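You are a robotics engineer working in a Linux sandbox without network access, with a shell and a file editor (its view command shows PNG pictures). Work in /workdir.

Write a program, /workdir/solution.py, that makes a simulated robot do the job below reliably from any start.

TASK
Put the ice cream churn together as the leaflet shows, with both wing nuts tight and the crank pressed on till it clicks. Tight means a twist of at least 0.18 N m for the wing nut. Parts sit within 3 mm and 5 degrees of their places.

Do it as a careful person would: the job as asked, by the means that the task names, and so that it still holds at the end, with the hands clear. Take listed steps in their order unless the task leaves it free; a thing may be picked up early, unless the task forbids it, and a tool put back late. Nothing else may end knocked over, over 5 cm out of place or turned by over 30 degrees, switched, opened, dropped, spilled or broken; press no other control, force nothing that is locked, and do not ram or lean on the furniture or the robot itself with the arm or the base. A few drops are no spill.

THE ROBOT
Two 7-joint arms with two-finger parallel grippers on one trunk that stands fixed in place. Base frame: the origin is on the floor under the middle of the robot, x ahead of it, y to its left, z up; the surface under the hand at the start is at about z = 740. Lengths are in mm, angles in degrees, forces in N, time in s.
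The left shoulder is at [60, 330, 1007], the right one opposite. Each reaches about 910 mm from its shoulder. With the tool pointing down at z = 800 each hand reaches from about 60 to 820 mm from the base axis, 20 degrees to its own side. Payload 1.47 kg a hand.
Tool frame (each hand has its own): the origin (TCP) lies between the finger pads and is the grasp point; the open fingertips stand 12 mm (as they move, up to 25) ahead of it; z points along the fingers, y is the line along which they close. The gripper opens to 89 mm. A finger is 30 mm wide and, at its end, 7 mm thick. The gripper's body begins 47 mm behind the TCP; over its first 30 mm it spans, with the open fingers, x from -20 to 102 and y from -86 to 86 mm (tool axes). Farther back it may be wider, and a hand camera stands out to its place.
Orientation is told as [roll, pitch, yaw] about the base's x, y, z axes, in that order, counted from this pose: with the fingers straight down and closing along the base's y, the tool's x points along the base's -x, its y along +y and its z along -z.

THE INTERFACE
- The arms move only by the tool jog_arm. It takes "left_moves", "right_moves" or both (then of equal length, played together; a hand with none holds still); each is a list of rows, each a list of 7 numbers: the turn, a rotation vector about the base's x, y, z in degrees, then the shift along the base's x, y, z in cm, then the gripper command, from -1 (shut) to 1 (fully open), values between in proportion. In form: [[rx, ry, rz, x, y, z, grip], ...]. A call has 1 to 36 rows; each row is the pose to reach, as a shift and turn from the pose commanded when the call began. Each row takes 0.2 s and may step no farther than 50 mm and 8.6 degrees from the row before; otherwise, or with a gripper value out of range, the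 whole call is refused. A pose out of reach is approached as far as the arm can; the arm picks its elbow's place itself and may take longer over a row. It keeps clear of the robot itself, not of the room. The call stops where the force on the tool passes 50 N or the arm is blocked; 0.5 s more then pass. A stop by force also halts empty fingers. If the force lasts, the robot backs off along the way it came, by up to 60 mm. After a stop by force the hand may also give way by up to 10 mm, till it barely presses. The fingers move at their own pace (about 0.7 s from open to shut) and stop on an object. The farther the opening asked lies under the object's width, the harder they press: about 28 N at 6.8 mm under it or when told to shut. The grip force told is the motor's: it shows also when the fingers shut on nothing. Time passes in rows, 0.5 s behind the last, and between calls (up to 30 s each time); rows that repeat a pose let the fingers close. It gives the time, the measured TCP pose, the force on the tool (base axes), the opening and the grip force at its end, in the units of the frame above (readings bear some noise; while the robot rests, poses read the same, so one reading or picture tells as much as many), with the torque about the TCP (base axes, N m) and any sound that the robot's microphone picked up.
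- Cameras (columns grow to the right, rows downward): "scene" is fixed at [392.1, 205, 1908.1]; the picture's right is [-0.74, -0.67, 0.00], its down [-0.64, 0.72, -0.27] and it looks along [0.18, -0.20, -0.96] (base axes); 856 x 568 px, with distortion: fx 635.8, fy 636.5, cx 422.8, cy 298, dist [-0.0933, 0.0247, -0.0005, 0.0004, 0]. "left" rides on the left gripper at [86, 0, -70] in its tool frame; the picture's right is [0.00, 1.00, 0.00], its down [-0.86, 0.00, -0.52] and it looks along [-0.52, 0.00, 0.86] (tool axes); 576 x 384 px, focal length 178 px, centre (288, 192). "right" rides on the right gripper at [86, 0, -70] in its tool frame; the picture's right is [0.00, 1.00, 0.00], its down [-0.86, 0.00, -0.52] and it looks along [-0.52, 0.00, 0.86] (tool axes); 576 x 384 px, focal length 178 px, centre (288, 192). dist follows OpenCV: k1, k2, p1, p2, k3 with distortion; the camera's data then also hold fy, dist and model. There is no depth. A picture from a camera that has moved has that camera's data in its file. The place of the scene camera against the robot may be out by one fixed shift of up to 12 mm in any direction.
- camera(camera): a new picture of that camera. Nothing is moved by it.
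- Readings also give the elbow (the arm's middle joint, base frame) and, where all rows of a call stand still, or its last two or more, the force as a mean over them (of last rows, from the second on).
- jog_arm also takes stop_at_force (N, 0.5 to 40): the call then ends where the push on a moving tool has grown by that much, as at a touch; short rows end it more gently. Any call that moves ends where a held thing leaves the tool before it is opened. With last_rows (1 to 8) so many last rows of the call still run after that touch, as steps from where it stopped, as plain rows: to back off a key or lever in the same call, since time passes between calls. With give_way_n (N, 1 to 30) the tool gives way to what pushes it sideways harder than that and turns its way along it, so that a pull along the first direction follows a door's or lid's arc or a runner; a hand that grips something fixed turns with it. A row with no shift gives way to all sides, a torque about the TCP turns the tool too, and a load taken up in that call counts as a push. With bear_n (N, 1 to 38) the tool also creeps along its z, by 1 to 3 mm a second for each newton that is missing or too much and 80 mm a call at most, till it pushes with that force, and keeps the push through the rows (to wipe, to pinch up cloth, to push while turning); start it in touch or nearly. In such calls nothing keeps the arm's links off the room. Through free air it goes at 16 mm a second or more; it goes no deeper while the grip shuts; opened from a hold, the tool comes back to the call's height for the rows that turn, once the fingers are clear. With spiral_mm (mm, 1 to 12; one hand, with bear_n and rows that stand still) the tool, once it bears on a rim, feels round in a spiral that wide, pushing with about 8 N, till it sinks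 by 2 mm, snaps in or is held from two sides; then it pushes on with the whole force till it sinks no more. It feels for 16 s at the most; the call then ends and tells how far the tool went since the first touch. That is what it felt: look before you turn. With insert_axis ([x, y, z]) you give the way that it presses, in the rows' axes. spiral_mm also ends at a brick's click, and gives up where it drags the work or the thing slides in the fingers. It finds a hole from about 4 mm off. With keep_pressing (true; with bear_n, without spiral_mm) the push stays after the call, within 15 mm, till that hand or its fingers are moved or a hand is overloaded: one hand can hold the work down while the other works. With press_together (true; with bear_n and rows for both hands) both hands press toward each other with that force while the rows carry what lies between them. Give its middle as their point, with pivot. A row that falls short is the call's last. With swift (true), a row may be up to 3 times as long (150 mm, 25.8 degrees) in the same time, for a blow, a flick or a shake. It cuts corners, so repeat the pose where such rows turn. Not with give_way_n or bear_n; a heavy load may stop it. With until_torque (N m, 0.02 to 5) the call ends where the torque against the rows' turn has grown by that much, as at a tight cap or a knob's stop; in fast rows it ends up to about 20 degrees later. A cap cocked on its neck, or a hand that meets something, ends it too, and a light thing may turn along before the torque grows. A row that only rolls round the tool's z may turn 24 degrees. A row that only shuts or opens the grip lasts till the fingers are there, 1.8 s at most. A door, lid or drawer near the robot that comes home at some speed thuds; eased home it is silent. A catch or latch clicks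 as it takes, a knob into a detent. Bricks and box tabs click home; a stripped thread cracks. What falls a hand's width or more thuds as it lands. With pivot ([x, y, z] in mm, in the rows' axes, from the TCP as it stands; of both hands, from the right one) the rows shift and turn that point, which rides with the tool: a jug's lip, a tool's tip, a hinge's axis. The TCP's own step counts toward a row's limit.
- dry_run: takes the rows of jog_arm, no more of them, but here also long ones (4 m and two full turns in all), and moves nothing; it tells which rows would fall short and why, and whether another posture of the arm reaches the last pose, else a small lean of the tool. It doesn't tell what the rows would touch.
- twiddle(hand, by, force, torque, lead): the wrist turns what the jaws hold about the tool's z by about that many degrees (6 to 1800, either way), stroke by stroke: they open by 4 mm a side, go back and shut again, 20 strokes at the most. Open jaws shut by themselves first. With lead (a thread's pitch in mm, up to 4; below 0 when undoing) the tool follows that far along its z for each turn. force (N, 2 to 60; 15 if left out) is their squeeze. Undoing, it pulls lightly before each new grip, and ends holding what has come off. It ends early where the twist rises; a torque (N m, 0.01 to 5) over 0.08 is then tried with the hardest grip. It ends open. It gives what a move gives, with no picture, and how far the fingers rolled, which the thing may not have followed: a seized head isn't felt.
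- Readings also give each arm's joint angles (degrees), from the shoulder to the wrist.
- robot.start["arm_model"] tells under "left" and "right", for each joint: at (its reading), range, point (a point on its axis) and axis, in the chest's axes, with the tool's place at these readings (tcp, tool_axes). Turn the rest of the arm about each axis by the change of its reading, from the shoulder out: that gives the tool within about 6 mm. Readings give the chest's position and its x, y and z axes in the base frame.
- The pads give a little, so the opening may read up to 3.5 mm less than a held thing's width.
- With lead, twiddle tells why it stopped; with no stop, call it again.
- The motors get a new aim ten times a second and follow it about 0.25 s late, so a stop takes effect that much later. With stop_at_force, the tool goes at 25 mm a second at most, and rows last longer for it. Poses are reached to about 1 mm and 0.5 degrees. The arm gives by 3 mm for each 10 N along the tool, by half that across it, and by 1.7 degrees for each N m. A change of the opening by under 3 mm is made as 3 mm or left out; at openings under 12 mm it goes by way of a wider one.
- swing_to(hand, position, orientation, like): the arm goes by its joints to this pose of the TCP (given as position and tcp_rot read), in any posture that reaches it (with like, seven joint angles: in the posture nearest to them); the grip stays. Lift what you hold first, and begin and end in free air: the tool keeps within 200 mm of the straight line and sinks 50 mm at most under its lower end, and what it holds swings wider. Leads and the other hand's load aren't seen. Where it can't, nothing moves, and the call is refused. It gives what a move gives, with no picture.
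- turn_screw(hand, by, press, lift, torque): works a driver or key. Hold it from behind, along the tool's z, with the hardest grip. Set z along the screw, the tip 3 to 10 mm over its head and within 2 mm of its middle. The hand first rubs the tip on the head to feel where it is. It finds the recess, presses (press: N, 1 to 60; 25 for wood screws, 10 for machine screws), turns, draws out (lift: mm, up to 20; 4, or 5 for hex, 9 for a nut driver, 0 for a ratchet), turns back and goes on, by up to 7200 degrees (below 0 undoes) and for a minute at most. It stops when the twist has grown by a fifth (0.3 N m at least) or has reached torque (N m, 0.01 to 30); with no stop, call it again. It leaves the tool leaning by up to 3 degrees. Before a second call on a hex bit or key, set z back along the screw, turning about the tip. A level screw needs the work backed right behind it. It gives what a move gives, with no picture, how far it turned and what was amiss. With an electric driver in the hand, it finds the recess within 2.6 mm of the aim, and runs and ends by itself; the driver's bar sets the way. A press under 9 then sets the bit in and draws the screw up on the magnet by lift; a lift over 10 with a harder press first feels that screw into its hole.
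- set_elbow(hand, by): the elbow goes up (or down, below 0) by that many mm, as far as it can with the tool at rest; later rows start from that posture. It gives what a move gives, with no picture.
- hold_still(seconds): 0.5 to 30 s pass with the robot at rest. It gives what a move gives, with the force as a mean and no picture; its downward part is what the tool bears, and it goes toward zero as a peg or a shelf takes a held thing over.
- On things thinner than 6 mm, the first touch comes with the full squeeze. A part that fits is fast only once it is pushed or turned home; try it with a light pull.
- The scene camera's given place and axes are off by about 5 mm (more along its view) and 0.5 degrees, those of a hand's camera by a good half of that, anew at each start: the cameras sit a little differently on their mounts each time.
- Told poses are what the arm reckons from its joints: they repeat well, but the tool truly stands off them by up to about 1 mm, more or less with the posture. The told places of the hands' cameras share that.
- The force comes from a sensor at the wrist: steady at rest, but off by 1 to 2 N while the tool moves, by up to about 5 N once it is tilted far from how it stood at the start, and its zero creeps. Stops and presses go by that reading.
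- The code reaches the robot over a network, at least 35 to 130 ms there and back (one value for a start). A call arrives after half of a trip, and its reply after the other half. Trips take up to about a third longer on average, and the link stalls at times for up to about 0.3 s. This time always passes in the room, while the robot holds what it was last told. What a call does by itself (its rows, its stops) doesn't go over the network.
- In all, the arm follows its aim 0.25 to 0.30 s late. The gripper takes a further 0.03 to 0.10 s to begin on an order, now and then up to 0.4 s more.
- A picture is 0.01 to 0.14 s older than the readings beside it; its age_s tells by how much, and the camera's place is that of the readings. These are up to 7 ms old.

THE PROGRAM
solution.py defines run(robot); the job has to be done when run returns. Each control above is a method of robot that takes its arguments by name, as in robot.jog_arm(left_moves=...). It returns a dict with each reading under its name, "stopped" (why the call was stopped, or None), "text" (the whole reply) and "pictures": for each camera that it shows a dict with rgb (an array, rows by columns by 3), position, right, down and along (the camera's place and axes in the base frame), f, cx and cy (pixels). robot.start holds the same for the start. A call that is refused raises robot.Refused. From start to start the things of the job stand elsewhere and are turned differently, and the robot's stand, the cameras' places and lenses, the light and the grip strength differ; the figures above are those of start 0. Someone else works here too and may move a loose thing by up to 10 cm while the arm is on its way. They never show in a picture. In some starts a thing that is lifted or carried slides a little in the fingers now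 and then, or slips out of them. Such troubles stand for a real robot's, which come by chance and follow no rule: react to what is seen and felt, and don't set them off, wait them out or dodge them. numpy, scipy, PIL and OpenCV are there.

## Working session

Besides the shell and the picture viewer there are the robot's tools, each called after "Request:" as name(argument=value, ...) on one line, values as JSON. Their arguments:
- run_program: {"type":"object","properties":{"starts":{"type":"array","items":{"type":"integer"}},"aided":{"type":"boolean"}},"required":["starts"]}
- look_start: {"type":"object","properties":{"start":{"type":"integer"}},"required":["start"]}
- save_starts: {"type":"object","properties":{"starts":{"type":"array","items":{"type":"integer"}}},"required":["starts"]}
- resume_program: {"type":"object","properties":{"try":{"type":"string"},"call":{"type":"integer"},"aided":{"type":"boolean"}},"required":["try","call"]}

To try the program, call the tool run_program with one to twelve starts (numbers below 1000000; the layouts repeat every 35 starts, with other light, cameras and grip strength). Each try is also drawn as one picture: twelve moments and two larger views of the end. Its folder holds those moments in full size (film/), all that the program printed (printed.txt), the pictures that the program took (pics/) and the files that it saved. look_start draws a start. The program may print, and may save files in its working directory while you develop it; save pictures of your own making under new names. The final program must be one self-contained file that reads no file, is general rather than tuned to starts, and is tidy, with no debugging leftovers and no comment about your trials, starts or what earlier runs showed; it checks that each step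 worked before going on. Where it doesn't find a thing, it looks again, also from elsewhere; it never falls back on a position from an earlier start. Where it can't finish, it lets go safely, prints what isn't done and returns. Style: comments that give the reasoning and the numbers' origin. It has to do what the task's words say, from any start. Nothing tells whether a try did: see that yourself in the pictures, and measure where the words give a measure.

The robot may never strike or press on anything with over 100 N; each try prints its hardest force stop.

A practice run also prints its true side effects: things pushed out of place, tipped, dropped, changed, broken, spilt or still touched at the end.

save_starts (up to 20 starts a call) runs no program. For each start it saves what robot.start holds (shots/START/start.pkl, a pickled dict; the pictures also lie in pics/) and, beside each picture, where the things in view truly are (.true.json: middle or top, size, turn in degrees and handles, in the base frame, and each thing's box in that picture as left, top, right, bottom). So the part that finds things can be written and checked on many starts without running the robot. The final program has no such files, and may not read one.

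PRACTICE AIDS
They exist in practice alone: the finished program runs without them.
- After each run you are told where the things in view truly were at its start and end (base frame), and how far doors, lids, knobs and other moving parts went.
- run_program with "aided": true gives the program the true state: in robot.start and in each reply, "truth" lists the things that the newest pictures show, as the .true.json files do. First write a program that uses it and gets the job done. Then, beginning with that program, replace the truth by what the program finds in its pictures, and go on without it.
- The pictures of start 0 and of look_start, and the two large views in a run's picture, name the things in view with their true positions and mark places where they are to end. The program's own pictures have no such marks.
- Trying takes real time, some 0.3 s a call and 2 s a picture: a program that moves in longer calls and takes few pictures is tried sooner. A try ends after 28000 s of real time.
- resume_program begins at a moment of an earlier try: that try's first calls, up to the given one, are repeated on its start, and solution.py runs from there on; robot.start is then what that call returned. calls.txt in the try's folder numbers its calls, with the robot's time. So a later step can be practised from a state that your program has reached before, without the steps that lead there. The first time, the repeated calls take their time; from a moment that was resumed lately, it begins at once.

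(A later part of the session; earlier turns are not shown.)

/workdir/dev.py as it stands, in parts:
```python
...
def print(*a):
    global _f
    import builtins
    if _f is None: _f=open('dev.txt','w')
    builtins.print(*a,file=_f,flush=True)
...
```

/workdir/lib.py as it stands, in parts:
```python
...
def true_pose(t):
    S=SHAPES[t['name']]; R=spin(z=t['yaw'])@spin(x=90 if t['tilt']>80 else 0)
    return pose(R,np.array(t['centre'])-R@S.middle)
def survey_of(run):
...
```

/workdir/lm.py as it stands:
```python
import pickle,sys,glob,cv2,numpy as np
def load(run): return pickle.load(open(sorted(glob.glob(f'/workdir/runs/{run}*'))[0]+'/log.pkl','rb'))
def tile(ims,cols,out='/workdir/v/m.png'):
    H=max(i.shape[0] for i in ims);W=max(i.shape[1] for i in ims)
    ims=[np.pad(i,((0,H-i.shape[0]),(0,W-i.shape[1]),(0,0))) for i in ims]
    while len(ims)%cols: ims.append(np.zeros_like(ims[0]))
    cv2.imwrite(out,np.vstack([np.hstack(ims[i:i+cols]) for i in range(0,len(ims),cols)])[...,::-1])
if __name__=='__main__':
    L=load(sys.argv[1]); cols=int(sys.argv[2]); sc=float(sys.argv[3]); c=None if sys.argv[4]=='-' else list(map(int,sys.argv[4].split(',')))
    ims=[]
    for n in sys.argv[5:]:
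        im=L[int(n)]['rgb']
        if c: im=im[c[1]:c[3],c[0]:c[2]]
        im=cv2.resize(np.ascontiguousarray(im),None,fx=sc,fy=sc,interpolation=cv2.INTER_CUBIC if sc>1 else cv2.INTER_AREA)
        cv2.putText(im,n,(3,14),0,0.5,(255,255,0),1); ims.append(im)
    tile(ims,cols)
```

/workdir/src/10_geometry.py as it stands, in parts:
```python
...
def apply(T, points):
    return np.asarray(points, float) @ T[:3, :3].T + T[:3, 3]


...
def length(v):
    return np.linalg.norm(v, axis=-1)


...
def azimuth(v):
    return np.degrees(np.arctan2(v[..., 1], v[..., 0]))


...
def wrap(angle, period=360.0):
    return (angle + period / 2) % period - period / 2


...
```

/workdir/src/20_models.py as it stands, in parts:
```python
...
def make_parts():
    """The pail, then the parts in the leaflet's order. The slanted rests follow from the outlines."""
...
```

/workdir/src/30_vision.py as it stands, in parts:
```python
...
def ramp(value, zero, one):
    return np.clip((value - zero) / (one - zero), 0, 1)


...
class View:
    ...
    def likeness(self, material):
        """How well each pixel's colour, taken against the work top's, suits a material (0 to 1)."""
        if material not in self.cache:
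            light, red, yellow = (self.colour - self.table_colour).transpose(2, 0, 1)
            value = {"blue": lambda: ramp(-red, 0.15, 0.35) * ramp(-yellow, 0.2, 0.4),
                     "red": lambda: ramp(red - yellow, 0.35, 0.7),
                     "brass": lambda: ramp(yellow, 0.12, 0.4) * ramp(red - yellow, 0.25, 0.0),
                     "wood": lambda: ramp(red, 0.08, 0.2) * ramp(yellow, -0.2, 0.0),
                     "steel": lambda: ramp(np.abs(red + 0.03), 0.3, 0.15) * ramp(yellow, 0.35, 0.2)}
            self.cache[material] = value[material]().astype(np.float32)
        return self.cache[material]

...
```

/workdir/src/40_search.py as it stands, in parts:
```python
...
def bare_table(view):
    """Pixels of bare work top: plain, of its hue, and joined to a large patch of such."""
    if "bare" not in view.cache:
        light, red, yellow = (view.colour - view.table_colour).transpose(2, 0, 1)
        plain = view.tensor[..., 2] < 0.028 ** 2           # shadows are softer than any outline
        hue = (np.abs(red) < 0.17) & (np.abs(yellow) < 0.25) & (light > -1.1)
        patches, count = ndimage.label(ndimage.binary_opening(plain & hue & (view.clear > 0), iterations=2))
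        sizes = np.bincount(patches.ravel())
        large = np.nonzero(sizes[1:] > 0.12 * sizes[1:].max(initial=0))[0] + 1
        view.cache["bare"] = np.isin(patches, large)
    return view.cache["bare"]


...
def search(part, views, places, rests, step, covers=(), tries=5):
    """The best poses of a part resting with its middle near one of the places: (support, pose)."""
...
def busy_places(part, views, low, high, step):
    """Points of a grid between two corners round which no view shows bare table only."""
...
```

View /workdir/v/m.png

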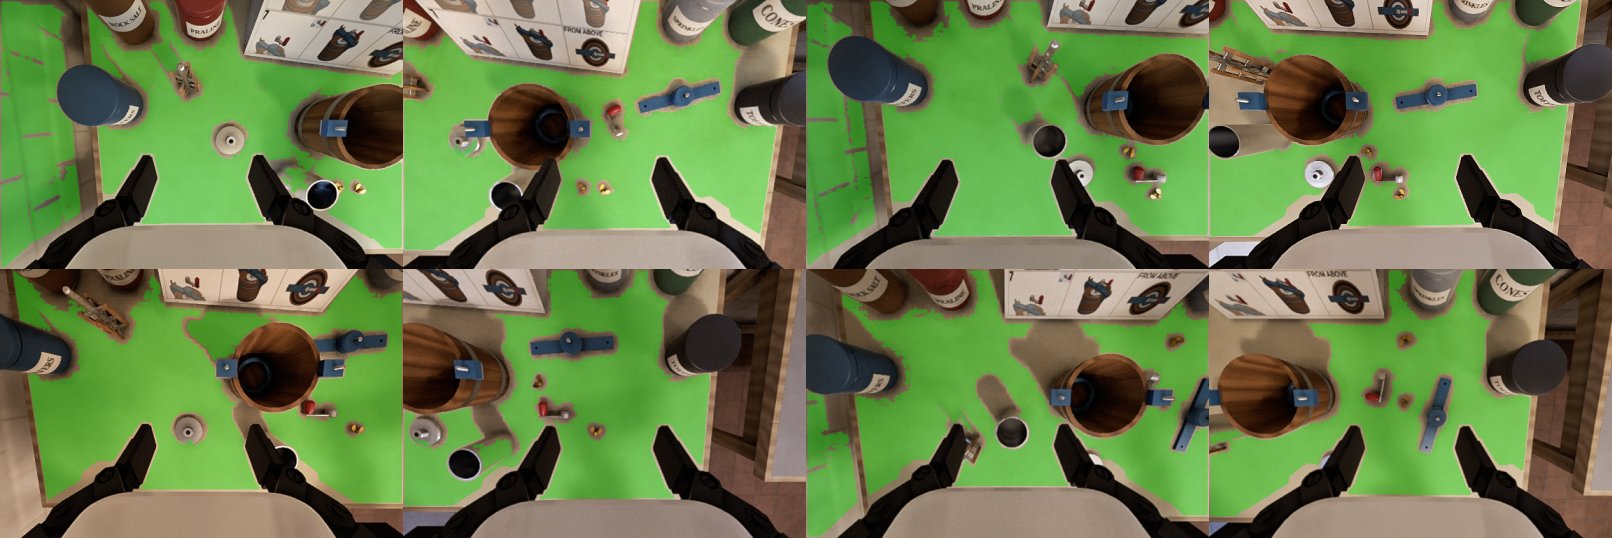

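```bash
cd /workdir; python3 - <<'E'
s=open('src/40_search.py').read()
s=s.replace("< 0.028 ** 2","< 0.05 ** 2").replace("(np.abs(red) < 0.17) & (np.abs(yellow) < 0.25) & (light > -1.1)","(np.abs(red) < 0.19) & (np.abs(yellow) < 0.25) & (light > -1.4)")
open('src/40_search.py','w').write(s)
s=open('src/30_vision.py').read()
s=s.replace('ramp(-red, 0.15, 0.35) * ramp(-yellow, 0.2, 0.4)','ramp(-red, 0.1, 0.25) * ramp(-yellow, 0.15, 0.3)').replace('ramp(red - yellow, 0.35, 0.7)','ramp(red - yellow, 0.25, 0.5)')
open('src/30_vision.py','w').write(s)
E
cat > t2.py <<'E'
from lib import *
import time
ims=[]
NM={'pail':'ice cream pail','can':'cream can','dasher':'dasher','lid':'can lid','bridge':'gear bridge','first wing nut':'wing nut','crank':'crank'}
for s in (38,44,69,62,42,61):
    L,V,T=survey_of(f'019_start{s}')
    for v in V[2:4]:
        im=v.rgb.astype('u1').copy(); b=bare_table(v); im[b]=im[b]*.6+np.array([0,90,0]); ims.append(cv2.resize(im,None,fx=.7,fy=.7,interpolation=cv2.INTER_AREA))
    for p in make_parts():
        if p.name not in NM: continue
        t0=time.time(); step=5 if p.shape is NUT else 7
        pl=busy_places(p,V[:4],(280,-600),(900,600),step)
        F=search(p,V[:4],pl,p.rests[:1],step,tries=6)
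        TT=[true_pose(t) for t in T if t['name']==NM[p.name]]
        def err(X):
            e=[(length(apply(X,p.shape.middle)-apply(Q,p.shape.middle)),wrap(azimuth(X[:3,0])-azimuth(Q[:3,0]),p.period if abs(Q[2,2])>.9 else 360) if p.period else 0) for Q in TT]; return min(e)
        print(s,p.name[:9].ljust(9),len(pl),'%.1fs'%(time.time()-t0),' '.join('%.2f(%.1f,%.0f)'%(m,*err(X)) for m,X in F[:5]))
tile(ims,4)
E
python3 t2.py
```

```text
38 pail      13809 11.8s 0.69(1.2,0) 0.51(0.4,60) 0.51(1.1,-81) 0.28(20.7,-45) 0.04(382.7,-35)
38 can       9353 0.5s 0.88(1.6,0) 0.41(243.5,0)
38 dasher    8635 3.1s 0.40(332.4,-38) 0.34(296.1,17) 0.33(283.4,-12) 0.32(469.0,23) 0.31(399.3,42)
38 lid       5694 0.3s 0.80(2.1,0)
38 bridge    7177 4.9s 0.74(1.0,0) 0.25(967.1,-59) 0.14(970.6,-25) 0.08(1032.2,75) 0.06(1009.5,52)
38 first win 8370 2.5s 0.62(1.7,1) 0.39(247.4,-168) 0.29(729.2,-140) 0.26(726.1,-62) 0.26(243.4,-152)
38 crank     5577 3.2s 0.58(2.5,4) 0.38(64.7,163) 0.33(743.0,68) 0.33(888.0,153) 0.26(13.6,-30)
44 pail      13539 10.2s 0.67(1.7,-1) 0.53(2.2,62) 0.51(2.3,-86) 0.26(20.0,-48) 0.17(675.9,72)
44 can       8667 0.4s 0.87(1.7,0) 0.42(211.7,0) 0.39(244.9,0)
44 dasher    7873 2.3s 0.66(3.7,1) 0.36(277.8,-19) 0.36(149.4,17) 0.36(258.8,39) 0.34(202.4,-17)
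44 lid       4804 0.2s 0.91(2.3,0)
44 bridge    6174 4.0s 0.76(2.9,0) 0.22(907.7,-14) 0.22(905.0,49) 0.21(877.6,-25) 0.16(909.3,-63)
44 first win 7114 2.1s 0.69(1.0,0) 0.64(1.7,2) 0.33(99.2,-79) 0.32(106.0,81) 0.30(111.8,-144)
44 crank     4727 2.6s 0.75(1.5,-1) 0.50(406.1,166) 0.50(721.8,169) 0.47(713.9,-177) 0.45(312.3,178)
69 pail      13997 10.8s 0.61(1.5,0) 0.50(1.7,-72) 0.47(1.6,59) 0.24(788.6,37) 0.20(768.4,-13)
69 can       9499 0.4s 0.82(1.0,0) 0.37(210.4,0) 0.36(216.6,0)
69 dasher    8797 2.4s 0.45(3.6,-30) 0.36(402.6,-43) 0.34(431.0,-12) 0.31(1075.4,-45) 0.28(1132.5,-17)
69 lid       5956 0.2s 0.89(1.5,0)
69 bridge    7358 5.4s 0.50(0.6,-2) 0.16(1.9,42) 0.16(80.6,-19) 0.15(55.4,22) 0.15(62.6,20)
69 first win 9139 2.9s 0.71(1.7,-2) 0.31(126.3,-136) 0.30(135.1,-176) 0.27(116.5,-72) 0.26(139.0,146)
69 crank     5831 3.4s 0.71(1.5,-1) 0.56(694.1,173) 0.47(646.4,-171) 0.44(19.8,-32) 0.34(441.0,173)
62 pail      14574 11.9s 0.64(1.8,-0) 0.47(1.5,-82) 0.43(5.6,58) 0.36(13.0,-42) 0.18(719.0,43)
62 can       9668 0.3s 0.84(0.5,0) 0.35(606.7,0)
62 dasher    8899 2.4s 0.44(245.9,9) 0.40(300.1,-13) 0.35(294.8,-5) 0.33(212.8,36)
62 lid       5402 0.2s 0.70(1.9,0)
62 bridge    7087 4.8s 0.84(2.5,-0) 0.30(9.2,14) 0.19(109.9,11) 0.18(32.2,-22) 0.13(364.2,-85)
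62 first win 7814 2.0s 0.66(1.4,-0) 0.34(428.2,81) 0.27(400.6,42) 0.25(410.1,-151) 0.25(416.4,85)
62 crank     5297 3.0s 0.63(1.9,1) 0.43(328.1,-160) 0.33(641.4,-70) 0.30(19.4,-23) 0.30(11.4,27)
42 pail      13988 10.9s 0.55(2.1,-7) 0.51(0.5,-90) 0.49(0.5,61) 0.36(9.9,-49)
42 can       9169 0.3s 0.72(0.5,0) 0.30(199.3,0)
42 dasher    8372 2.5s 0.69(1.3,0) 0.37(248.1,21) 0.34(254.0,20) 0.28(225.4,-3) 0.25(174.8,26)
42 lid       5153 0.2s 0.73(0.7,0)
42 bridge    6674 4.5s 0.84(1.2,0) 0.84(1.2,0) 0.24(837.3,44) 0.21(840.6,75) 0.11(903.9,-29)
42 first win 7435 2.0s 0.61(0.7,0) 0.35(169.9,-159) 0.34(124.4,34) 0.34(139.2,-170) 0.29(134.8,-47)
42 crank     5074 2.9s 0.56(2.1,-0) 0.41(774.5,-85) 0.26(267.7,103) 0.22(267.8,151) 0.20(286.5,128)
61 pail      14257 11.4s 0.72(1.7,-0) 0.38(10.1,-49) 0.37(9.1,58) 0.37(11.0,-86) 0.27(28.2,86)
61 can       9552 0.2s 0.79(0.6,0)
61 dasher    8801 2.8s 0.65(0.7,0) 0.40(192.5,-7) 0.37(200.7,-21) 0.31(200.0,-44) 0.29(286.8,-33)
61 lid       5373 0.2s 0.88(0.9,0)
61 bridge    7042 5.1s 0.70(1.6,-0) 0.16(911.0,14) 0.15(911.1,-21) 0.11(877.4,-45) 0.08(911.4,-47)
61 first win 7914 2.4s 0.34(398.6,1) 0.31(366.2,-58) 0.29(391.2,-180) 0.29(379.6,132) 0.24(385.2,-36)
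61 crank     5246 3.1s 0.52(4.3,-7) 0.46(421.1,140) 0.29(60.0,-179) 0.28(538.6,80) 0.24(454.1,94)
```

View /workdir/v/m.png

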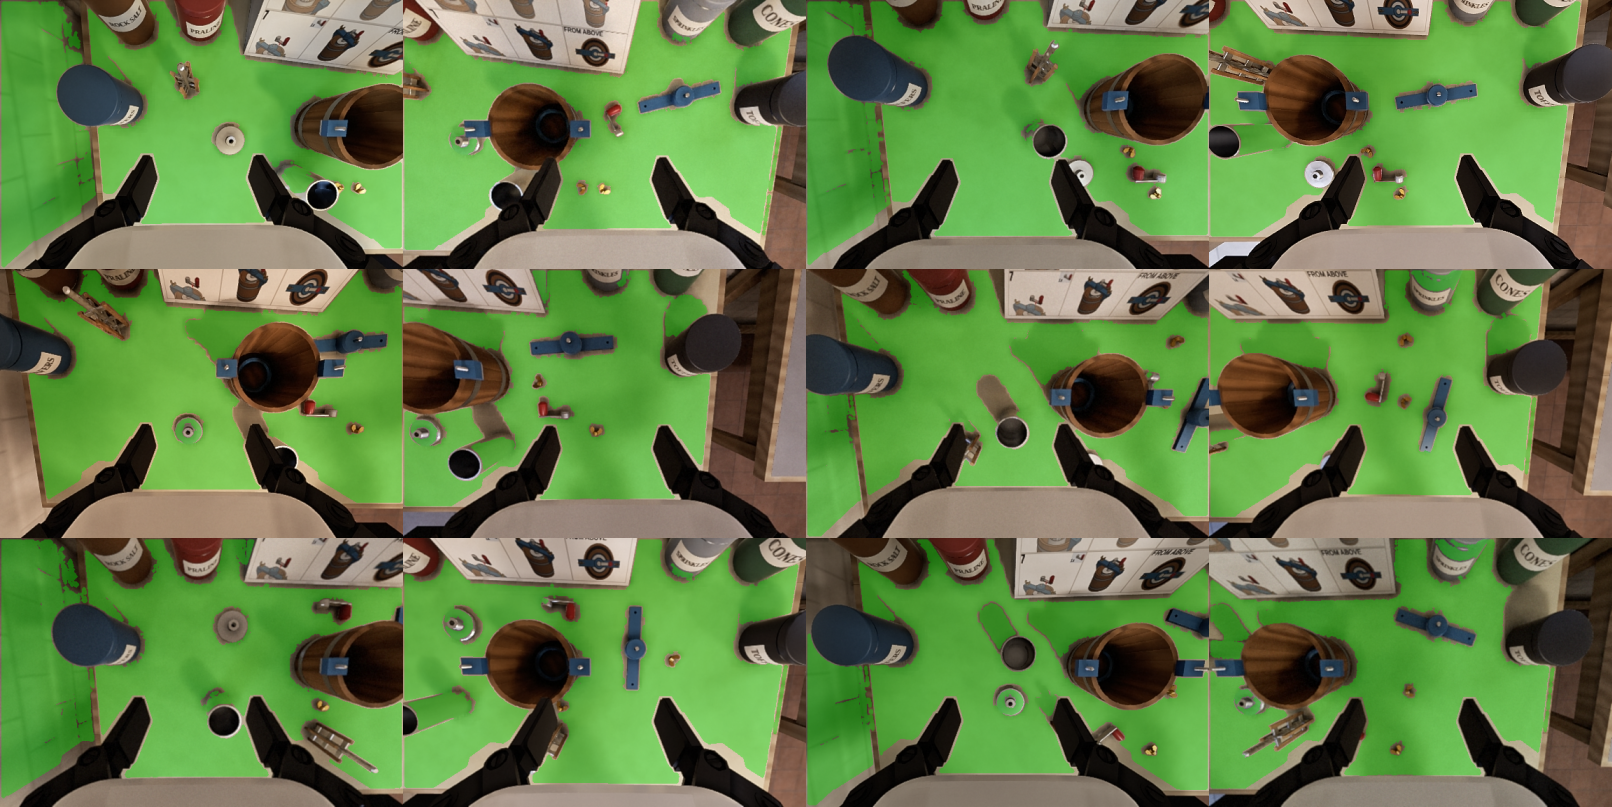

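```bash
cd /workdir; ls; wc -l src/*.py *.py
```

```text
__pycache__
ba.py
dev.py
exp_four.py
geo.py
layouts.txt
lib.py
lm.py
mont.py
pails.py
pics
runs
shots
solution.py
src
start0
t1.py
t2.py
t_over.py
v
  181 src/10_geometry.py
  117 src/20_models.py
  205 src/30_vision.py
  132 src/40_search.py
   82 ba.py
   64 dev.py
   25 exp_four.py
   56 geo.py
   35 lib.py
   16 lm.py
   18 mont.py
    5 pails.py
   18 solution.py
   21 t1.py
   18 t2.py
   20 t_over.py
 1013 total
```

```bash
cd /workdir; cat src/10_geometry.py src/20_models.py
```

```text
import functools

import cv2
import numpy as np
from scipy import ndimage
from scipy.spatial import ConvexHull
from scipy.spatial.transform import Rotation

TABLE = 740.0                       # height of the work top, from the robot's description
UP = np.array([0.0, 0.0, 1.0])


# ---------------------------------------------------------------- poses (4 x 4, mm and degrees)

def pose(turn=None, place=(0, 0, 0)):
    T = np.eye(4)
    T[:3, :3] = np.eye(3) if turn is None else turn
    T[:3, 3] = place
    return T


def spin(x=0.0, y=0.0, z=0.0):
    """Rotation matrix of a rotation vector."""
    return Rotation.from_rotvec([x, y, z], degrees=True).as_matrix()


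def turn_of(R):
    """Rotation vector of a rotation matrix."""
    return Rotation.from_matrix(R).as_rotvec(degrees=True)


def inverse(T):
    return np.linalg.inv(T)


def apply(T, points):
    return np.asarray(points, float) @ T[:3, :3].T + T[:3, 3]


def shifted(T, by):
    return pose(T[:3, :3], T[:3, 3] + by)


def length(v):
    return np.linalg.norm(v, axis=-1)


def unit(v):
    return v / np.maximum(length(v), 1e-9)[..., None]


def azimuth(v):
    return np.degrees(np.arctan2(v[..., 1], v[..., 0]))


def heading(angle):
    return spin(z=angle)[:, 0]


def wrap(angle, period=360.0):
    return (angle + period / 2) % period - period / 2


def lean(T):
    """Angle between a part's own z and the vertical."""
    return np.degrees(np.arccos(np.clip(T[2, 2], -1, 1)))


# ---------------------------------------------------------------- shapes made of convex solids

def lathe(profile, x=0.0, facets=36):
    """Corners of a solid of revolution about z, from (radius, height) pairs."""
    a = np.arange(facets) * 2 * np.pi / facets
    return np.vstack([np.c_[x + r * np.cos(a), r * np.sin(a), np.full(facets, z)]
                      for r, z in profile])


def slab(outline, thickness):
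    """Corners of a plate in the x-z plane, from (x, z) pairs."""
    return np.array([[x, y, z] for x, z in outline for y in (-thickness / 2, thickness / 2)], float)


def block(xs, ys, zs):
    return np.array([[x, y, z] for x in xs for y in ys for z in zs], float)


def around(corners, count):
    """Copies of a solid, evenly spaced about z."""
    return [corners @ spin(z=360 * k / count).T for k in range(count)]


class Shape:
    """Convex solids, each given as (material, corners), with samples of their edges and faces.

    Holes are (x, z, radius, side) of a rim in a face that looks up (side 1) or down (side -1).
    They show as edges but hide nothing.
    """

    def __init__(self, solids, holes=(), spacing=2.0):
        self.solids = [corners for _, corners in solids]
        self.corners = np.vstack(self.solids)
        self.middle = (self.corners.min(0) + self.corners.max(0)) / 2
        self.radius = length(self.corners - self.middle).max()
        self.planes, edges, faces = [], [], []
        for material, corners in solids:
            hull = ConvexHull(corners)
            self.planes.append(np.unique(hull.equations.round(5), axis=0))
            edges += self._edges(hull, spacing)
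            faces += self._faces(hull, material, 2 * spacing)
        for x, z, radius, side in holes:
            for a in np.linspace(0, 360, max(12, int(2 * np.pi * radius / spacing)), False):
                edges.append(((x, 0, z) + radius * heading(a), heading(a + 90), side * UP, side * UP))
        self.edge, self.tangent, self.normal_a, self.normal_b = map(np.array, zip(*edges))
        self.face, self.face_normal, self.material = map(np.array, zip(*faces))
        # Where facets of a round surface meet there is no edge to be seen, save at the outline.
        bend = (self.normal_a * self.normal_b).sum(1)
        self.sharp = (bend < 0.8) | (bend > 0.99999)
        self.skin = np.vstack([self.face, self.edge[self.sharp][::2]])

    @staticmethod
    def _edges(hull, spacing):
        found = []
        for f, neighbours in enumerate(hull.neighbors):
            for corner, g in enumerate(neighbours):
                a, b = hull.equations[[f, g], :3]
                if g > f and a @ b < 0.9999:
                    p, q = hull.points[np.delete(hull.simplices[f], corner)]
                    n = max(1, round(length(q - p) / spacing))
                    found += [(p + (q - p) * (k + 0.5) / n, unit(q - p), a, b) for k in range(n)]
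        return found

    @staticmethod
    def _faces(hull, material, spacing):
        triangles = hull.points[hull.simplices]
        area = length(np.cross(triangles[:, 1] - triangles[:, 0], triangles[:, 2] - triangles[:, 0]))
        random = np.random.default_rng(0)
        chosen = random.choice(len(area), int(hull.area / spacing ** 2) + 1, p=area / area.sum())
        return [(random.dirichlet((1, 1, 1)) @ triangles[k], hull.equations[k, :3], material)
                for k in chosen]

    def hides(self, points, eye, margin=-0.03):
        """Which points have a solid, grown by margin, between them and the eye."""
        hidden = np.zeros(len(points), bool)
        for planes in self.planes:
            near = points @ planes[:, :3].T + planes[:, 3] - margin
            far = planes[:, :3] @ eye + planes[:, 3] - margin
            crossing = near / np.where(near == far, 1e-9, near - far)
            enters = np.where(near > far, crossing, 0).max(1)
            leaves = np.where(near <= far, crossing, 1).min(1)
            hidden |= np.maximum(enters, 0) < np.minimum(leaves, 1)
        return hidden

    def depth(self, points):
        """How far points lie inside the shape; below 0, about how far outside."""
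        return np.max([-(points @ p[:, :3].T + p[:, 3]).max(-1) for p in self.planes], axis=0)

    def visible_edges(self, eye):
        a = ((eye - self.edge) * self.normal_a).sum(1) > 0
        b = ((eye - self.edge) * self.normal_b).sum(1) > 0
        k = np.nonzero((a != b) | (a & self.sharp))[0]
        return k[~self.hides(self.edge[k], eye)]

    def visible_faces(self, eye):
        # Faces seen at a grazing angle lie so near the outline that their colour is mixed.
        k = np.nonzero((unit(eye - self.face) * self.face_normal).sum(1) > 0.25)[0]
        return k[~self.hides(self.face[k], eye)]

    def aspects(self):
        """Directions all round, and for each a few edge and face samples that show from there."""
        k = np.arange(160) + 0.5
        z, a = 1 - k / 80, k * np.pi * (3 - 5 ** 0.5)                  # a Fibonacci spiral
        ways = np.c_[np.sqrt(1 - z * z) * np.cos(a), np.sqrt(1 - z * z) * np.sin(a), z]
        edges, faces = [], []
        for way in ways:
            eye = self.middle + 300 * way
            k = self.visible_edges(eye)
            run = np.cumsum(length(np.cross(self.tangent[k], way)))
            edges.append(k[np.searchsorted(run, (np.arange(40) + 0.5) / 40 * run[-1])])
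            faces.append(np.random.default_rng(0).choice(self.visible_faces(eye), 20))
        return ways, np.array(edges), np.array(faces)


# ---------------------------------------------------------------- the gripper

def tip_ahead(opening):
    """How far the fingertips stand ahead of the TCP: they swing on parallel links of 55 mm."""
    return np.sqrt(55 ** 2 - (opening / 2 - 8.2) ** 2) - 30.7


def finger_solids(opening):
    """Pad, back, and links of each finger in the tool frame, as measured in the pictures."""
    y, z = opening / 2, tip_ahead(opening)

    def across(outline, width):
        return slab(outline, width)[:, [1, 0, 2]]

    finger = [block((-14.8, 14.8), (y, y + 7.5), (z - 33, z)),
              block((-12, 12), (y + 7, y + 11), (z - 40, z - 14)),
              across([(y + 3, z - 33), (y + 11, z - 34), (y + 35, z - 60), (y + 24, z - 69),
                      (y + 3, z - 45)], 24),
              across([(y + 6, z - 40), (y + 16, z - 39), (y + 20, z - 46), (32, -85), (12, -85)], 36),
              across([(y + 35, z - 59), (y + 20, z - 66), (y / 2 + 64, y / 5 - 85), (y / 2 + 45, -92),
                      (35, -92)], 24)]
    return [solid * (1, side, 1) for side in (1, -1) for solid in finger]


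HAND_BODY = [np.vstack([block((-25, 25), (-36, 36), (-47,)), block((-30, 30), (-52, 52), (-75,)),
                        block((-38, 38), (-50, 50), (-150,))]),
             block((-56, -34), (-22, 22), (-115, -68))]                 # the box on its side
HAND_CAMERA = [block((70, 106), (-15, 15), (-92, -54)),
               slab([(30, -128), (30, -112), (80, -78), (88, -90)], 16)]
# The wrist's last bend sits 76 mm beside the tool's axis, on whichever side the arm chooses.
WRIST = lathe([(48, -150), (128, -225), (128, -300)], facets=16)


@functools.lru_cache(None)
def hand_shape(opening):
    """What the hand's own camera sees of it."""
    return Shape([("hand", s) for s in finger_solids(opening) + HAND_BODY[:1]], spacing=30)


@functools.lru_cache(None)
def hand_skin(opening):
    """Points on the fingers, and points on the rest of the hand and wrist, in the tool frame."""
    def skin(solids, spacing):
        shape = Shape([("hand", s) for s in solids], spacing=spacing)
        points = np.vstack([shape.corners, shape.edge[shape.sharp], shape.face])
        return points[shape.depth(points) < 1]
    return (skin(finger_solids(opening), 9),
            np.vstack([skin(HAND_BODY + HAND_CAMERA, 16), skin([WRIST], 32)]))


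# ---------------------------------------------------------------- the parts of the churn
# All sizes were measured in close pictures. A part's origin is the middle of its foot.

STUD_X, STUD_TOP = 97.0, 151.3
PAIL_RIM, PAIL_MOUTH, PAIL_HEIGHT = 81.0, 72.2, 125.5

PAIL = Shape([("wood", lathe([(72, 0), (PAIL_RIM, PAIL_HEIGHT)]))]
             + [("blue", s) for s in around(slab([(77, 137), (112, 137), (112, 125), (77, 88)], 30), 2)]
             + [("steel", s) for s in around(lathe([(3, 137), (3, STUD_TOP)], STUD_X, 16), 2)],
             holes=[(0, PAIL_HEIGHT, PAIL_MOUTH, 1)], spacing=3)
CAN = Shape([("steel", lathe([(36, 0), (36, 105)]))], holes=[(0, 105, 33.4, 1)])
DASHER = Shape([("steel", lathe([(6, 0), (6, 138)], facets=16))]
               + [("wood", s) for s in around(block((22, 31), (-3, 3), (0, 88)), 4)])
LID = Shape([("steel", lathe([(41, 0), (41, 11)])), ("steel", lathe([(14, 11), (14, 25)]))],
            holes=[(0, 25, 6.6, 1)])
BRIDGE = Shape([("blue", block((-112, 112), (-16, 16), (0, 8))),
                ("blue", lathe([(27, 0), (27, 26), (24, 30)])),
                ("steel", lathe([(5, 30), (5, 42)], facets=16))],
               holes=[(x, z, 3.8, side) for x in (-STUD_X, STUD_X) for z, side in ((8, 1), (0, -1))])
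WING = slab([(6, 0.5), (17, 11), (17, 19.3), (14, 22.3), (8.7, 21.3), (5.5, 10)], 4)
NUT = Shape([("brass", s) for s in [lathe([(7, 0), (7, 10)], facets=24)] + around(WING, 2)],
            holes=[(0, 10, 3, 1), (0, 0, 3, -1)], spacing=1)
CRANK = Shape([("steel", lathe([(12, 0), (12, 17.5)], facets=24)),
               ("steel", block((0, 71), (-7.3, 7.3), (0, 4))),
               ("red", lathe([(8.4, 4), (11.3, 12), (12, 36.5), (5.6, 43.3)], 62, 24))],
              holes=[(0, 0, 5.3, -1)], spacing=1.5)


class Part:
    """A part, the ways it can rest on the table (the likeliest first), and where it was last seen.

    Each rest is a turn that gives the part that attitude. period is the turn about its own z
    after which it looks the same; 0 for a round part.
    """

    def __init__(self, name, shape, period, rests):
        self.name, self.shape, self.period = name, shape, period
        self.rests = [spin(x=about_x) @ spin(y=about_y) @ spin(z=about_z)
                      for about_x, about_y, about_z in rests]
        self.pose = None
        self.mounted = False

    def resting(self, turn, place):
        """The pose with that attitude, on the table, with its middle over a place."""
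        T = pose(turn, (*(place[:2] - (turn @ self.shape.middle)[:2]), 0))
        T[2, 3] = TABLE - apply(T, self.shape.corners)[:, 2].min()
        return T

    @property
    def middle(self):
        return apply(self.pose, self.shape.middle)


def make_parts():
    """The pail, then the parts in the leaflet's order. The slanted rests follow from the outlines."""
    upright, on_side, upside_down = (0, 0, 0), (90, 0, 0), (180, 0, 0)
    nut_rests = [on_side, (90, 0, 17), (90, 0, -17), (113, 0, 0), upright, upside_down]
    return [Part("pail", PAIL, 180, [upright]),
            Part("can", CAN, 0, [upright, on_side, upside_down]),
            Part("dasher", DASHER, 90, [upright, (90, 0, 45)]),
            Part("lid", LID, 0, [upright, upside_down, on_side]),
            Part("bridge", BRIDGE, 180, [upright, (90, 0, 5.6), (90, 0, -5.6), (148, -16, 0), (148, 16, 0)]),
            Part("first wing nut", NUT, 180, nut_rests),
            Part("second wing nut", NUT, 180, nut_rests),
            Part("crank", CRANK, 360, [on_side, upright, (-90, 0, 0), (180, 23, 0)])]
```

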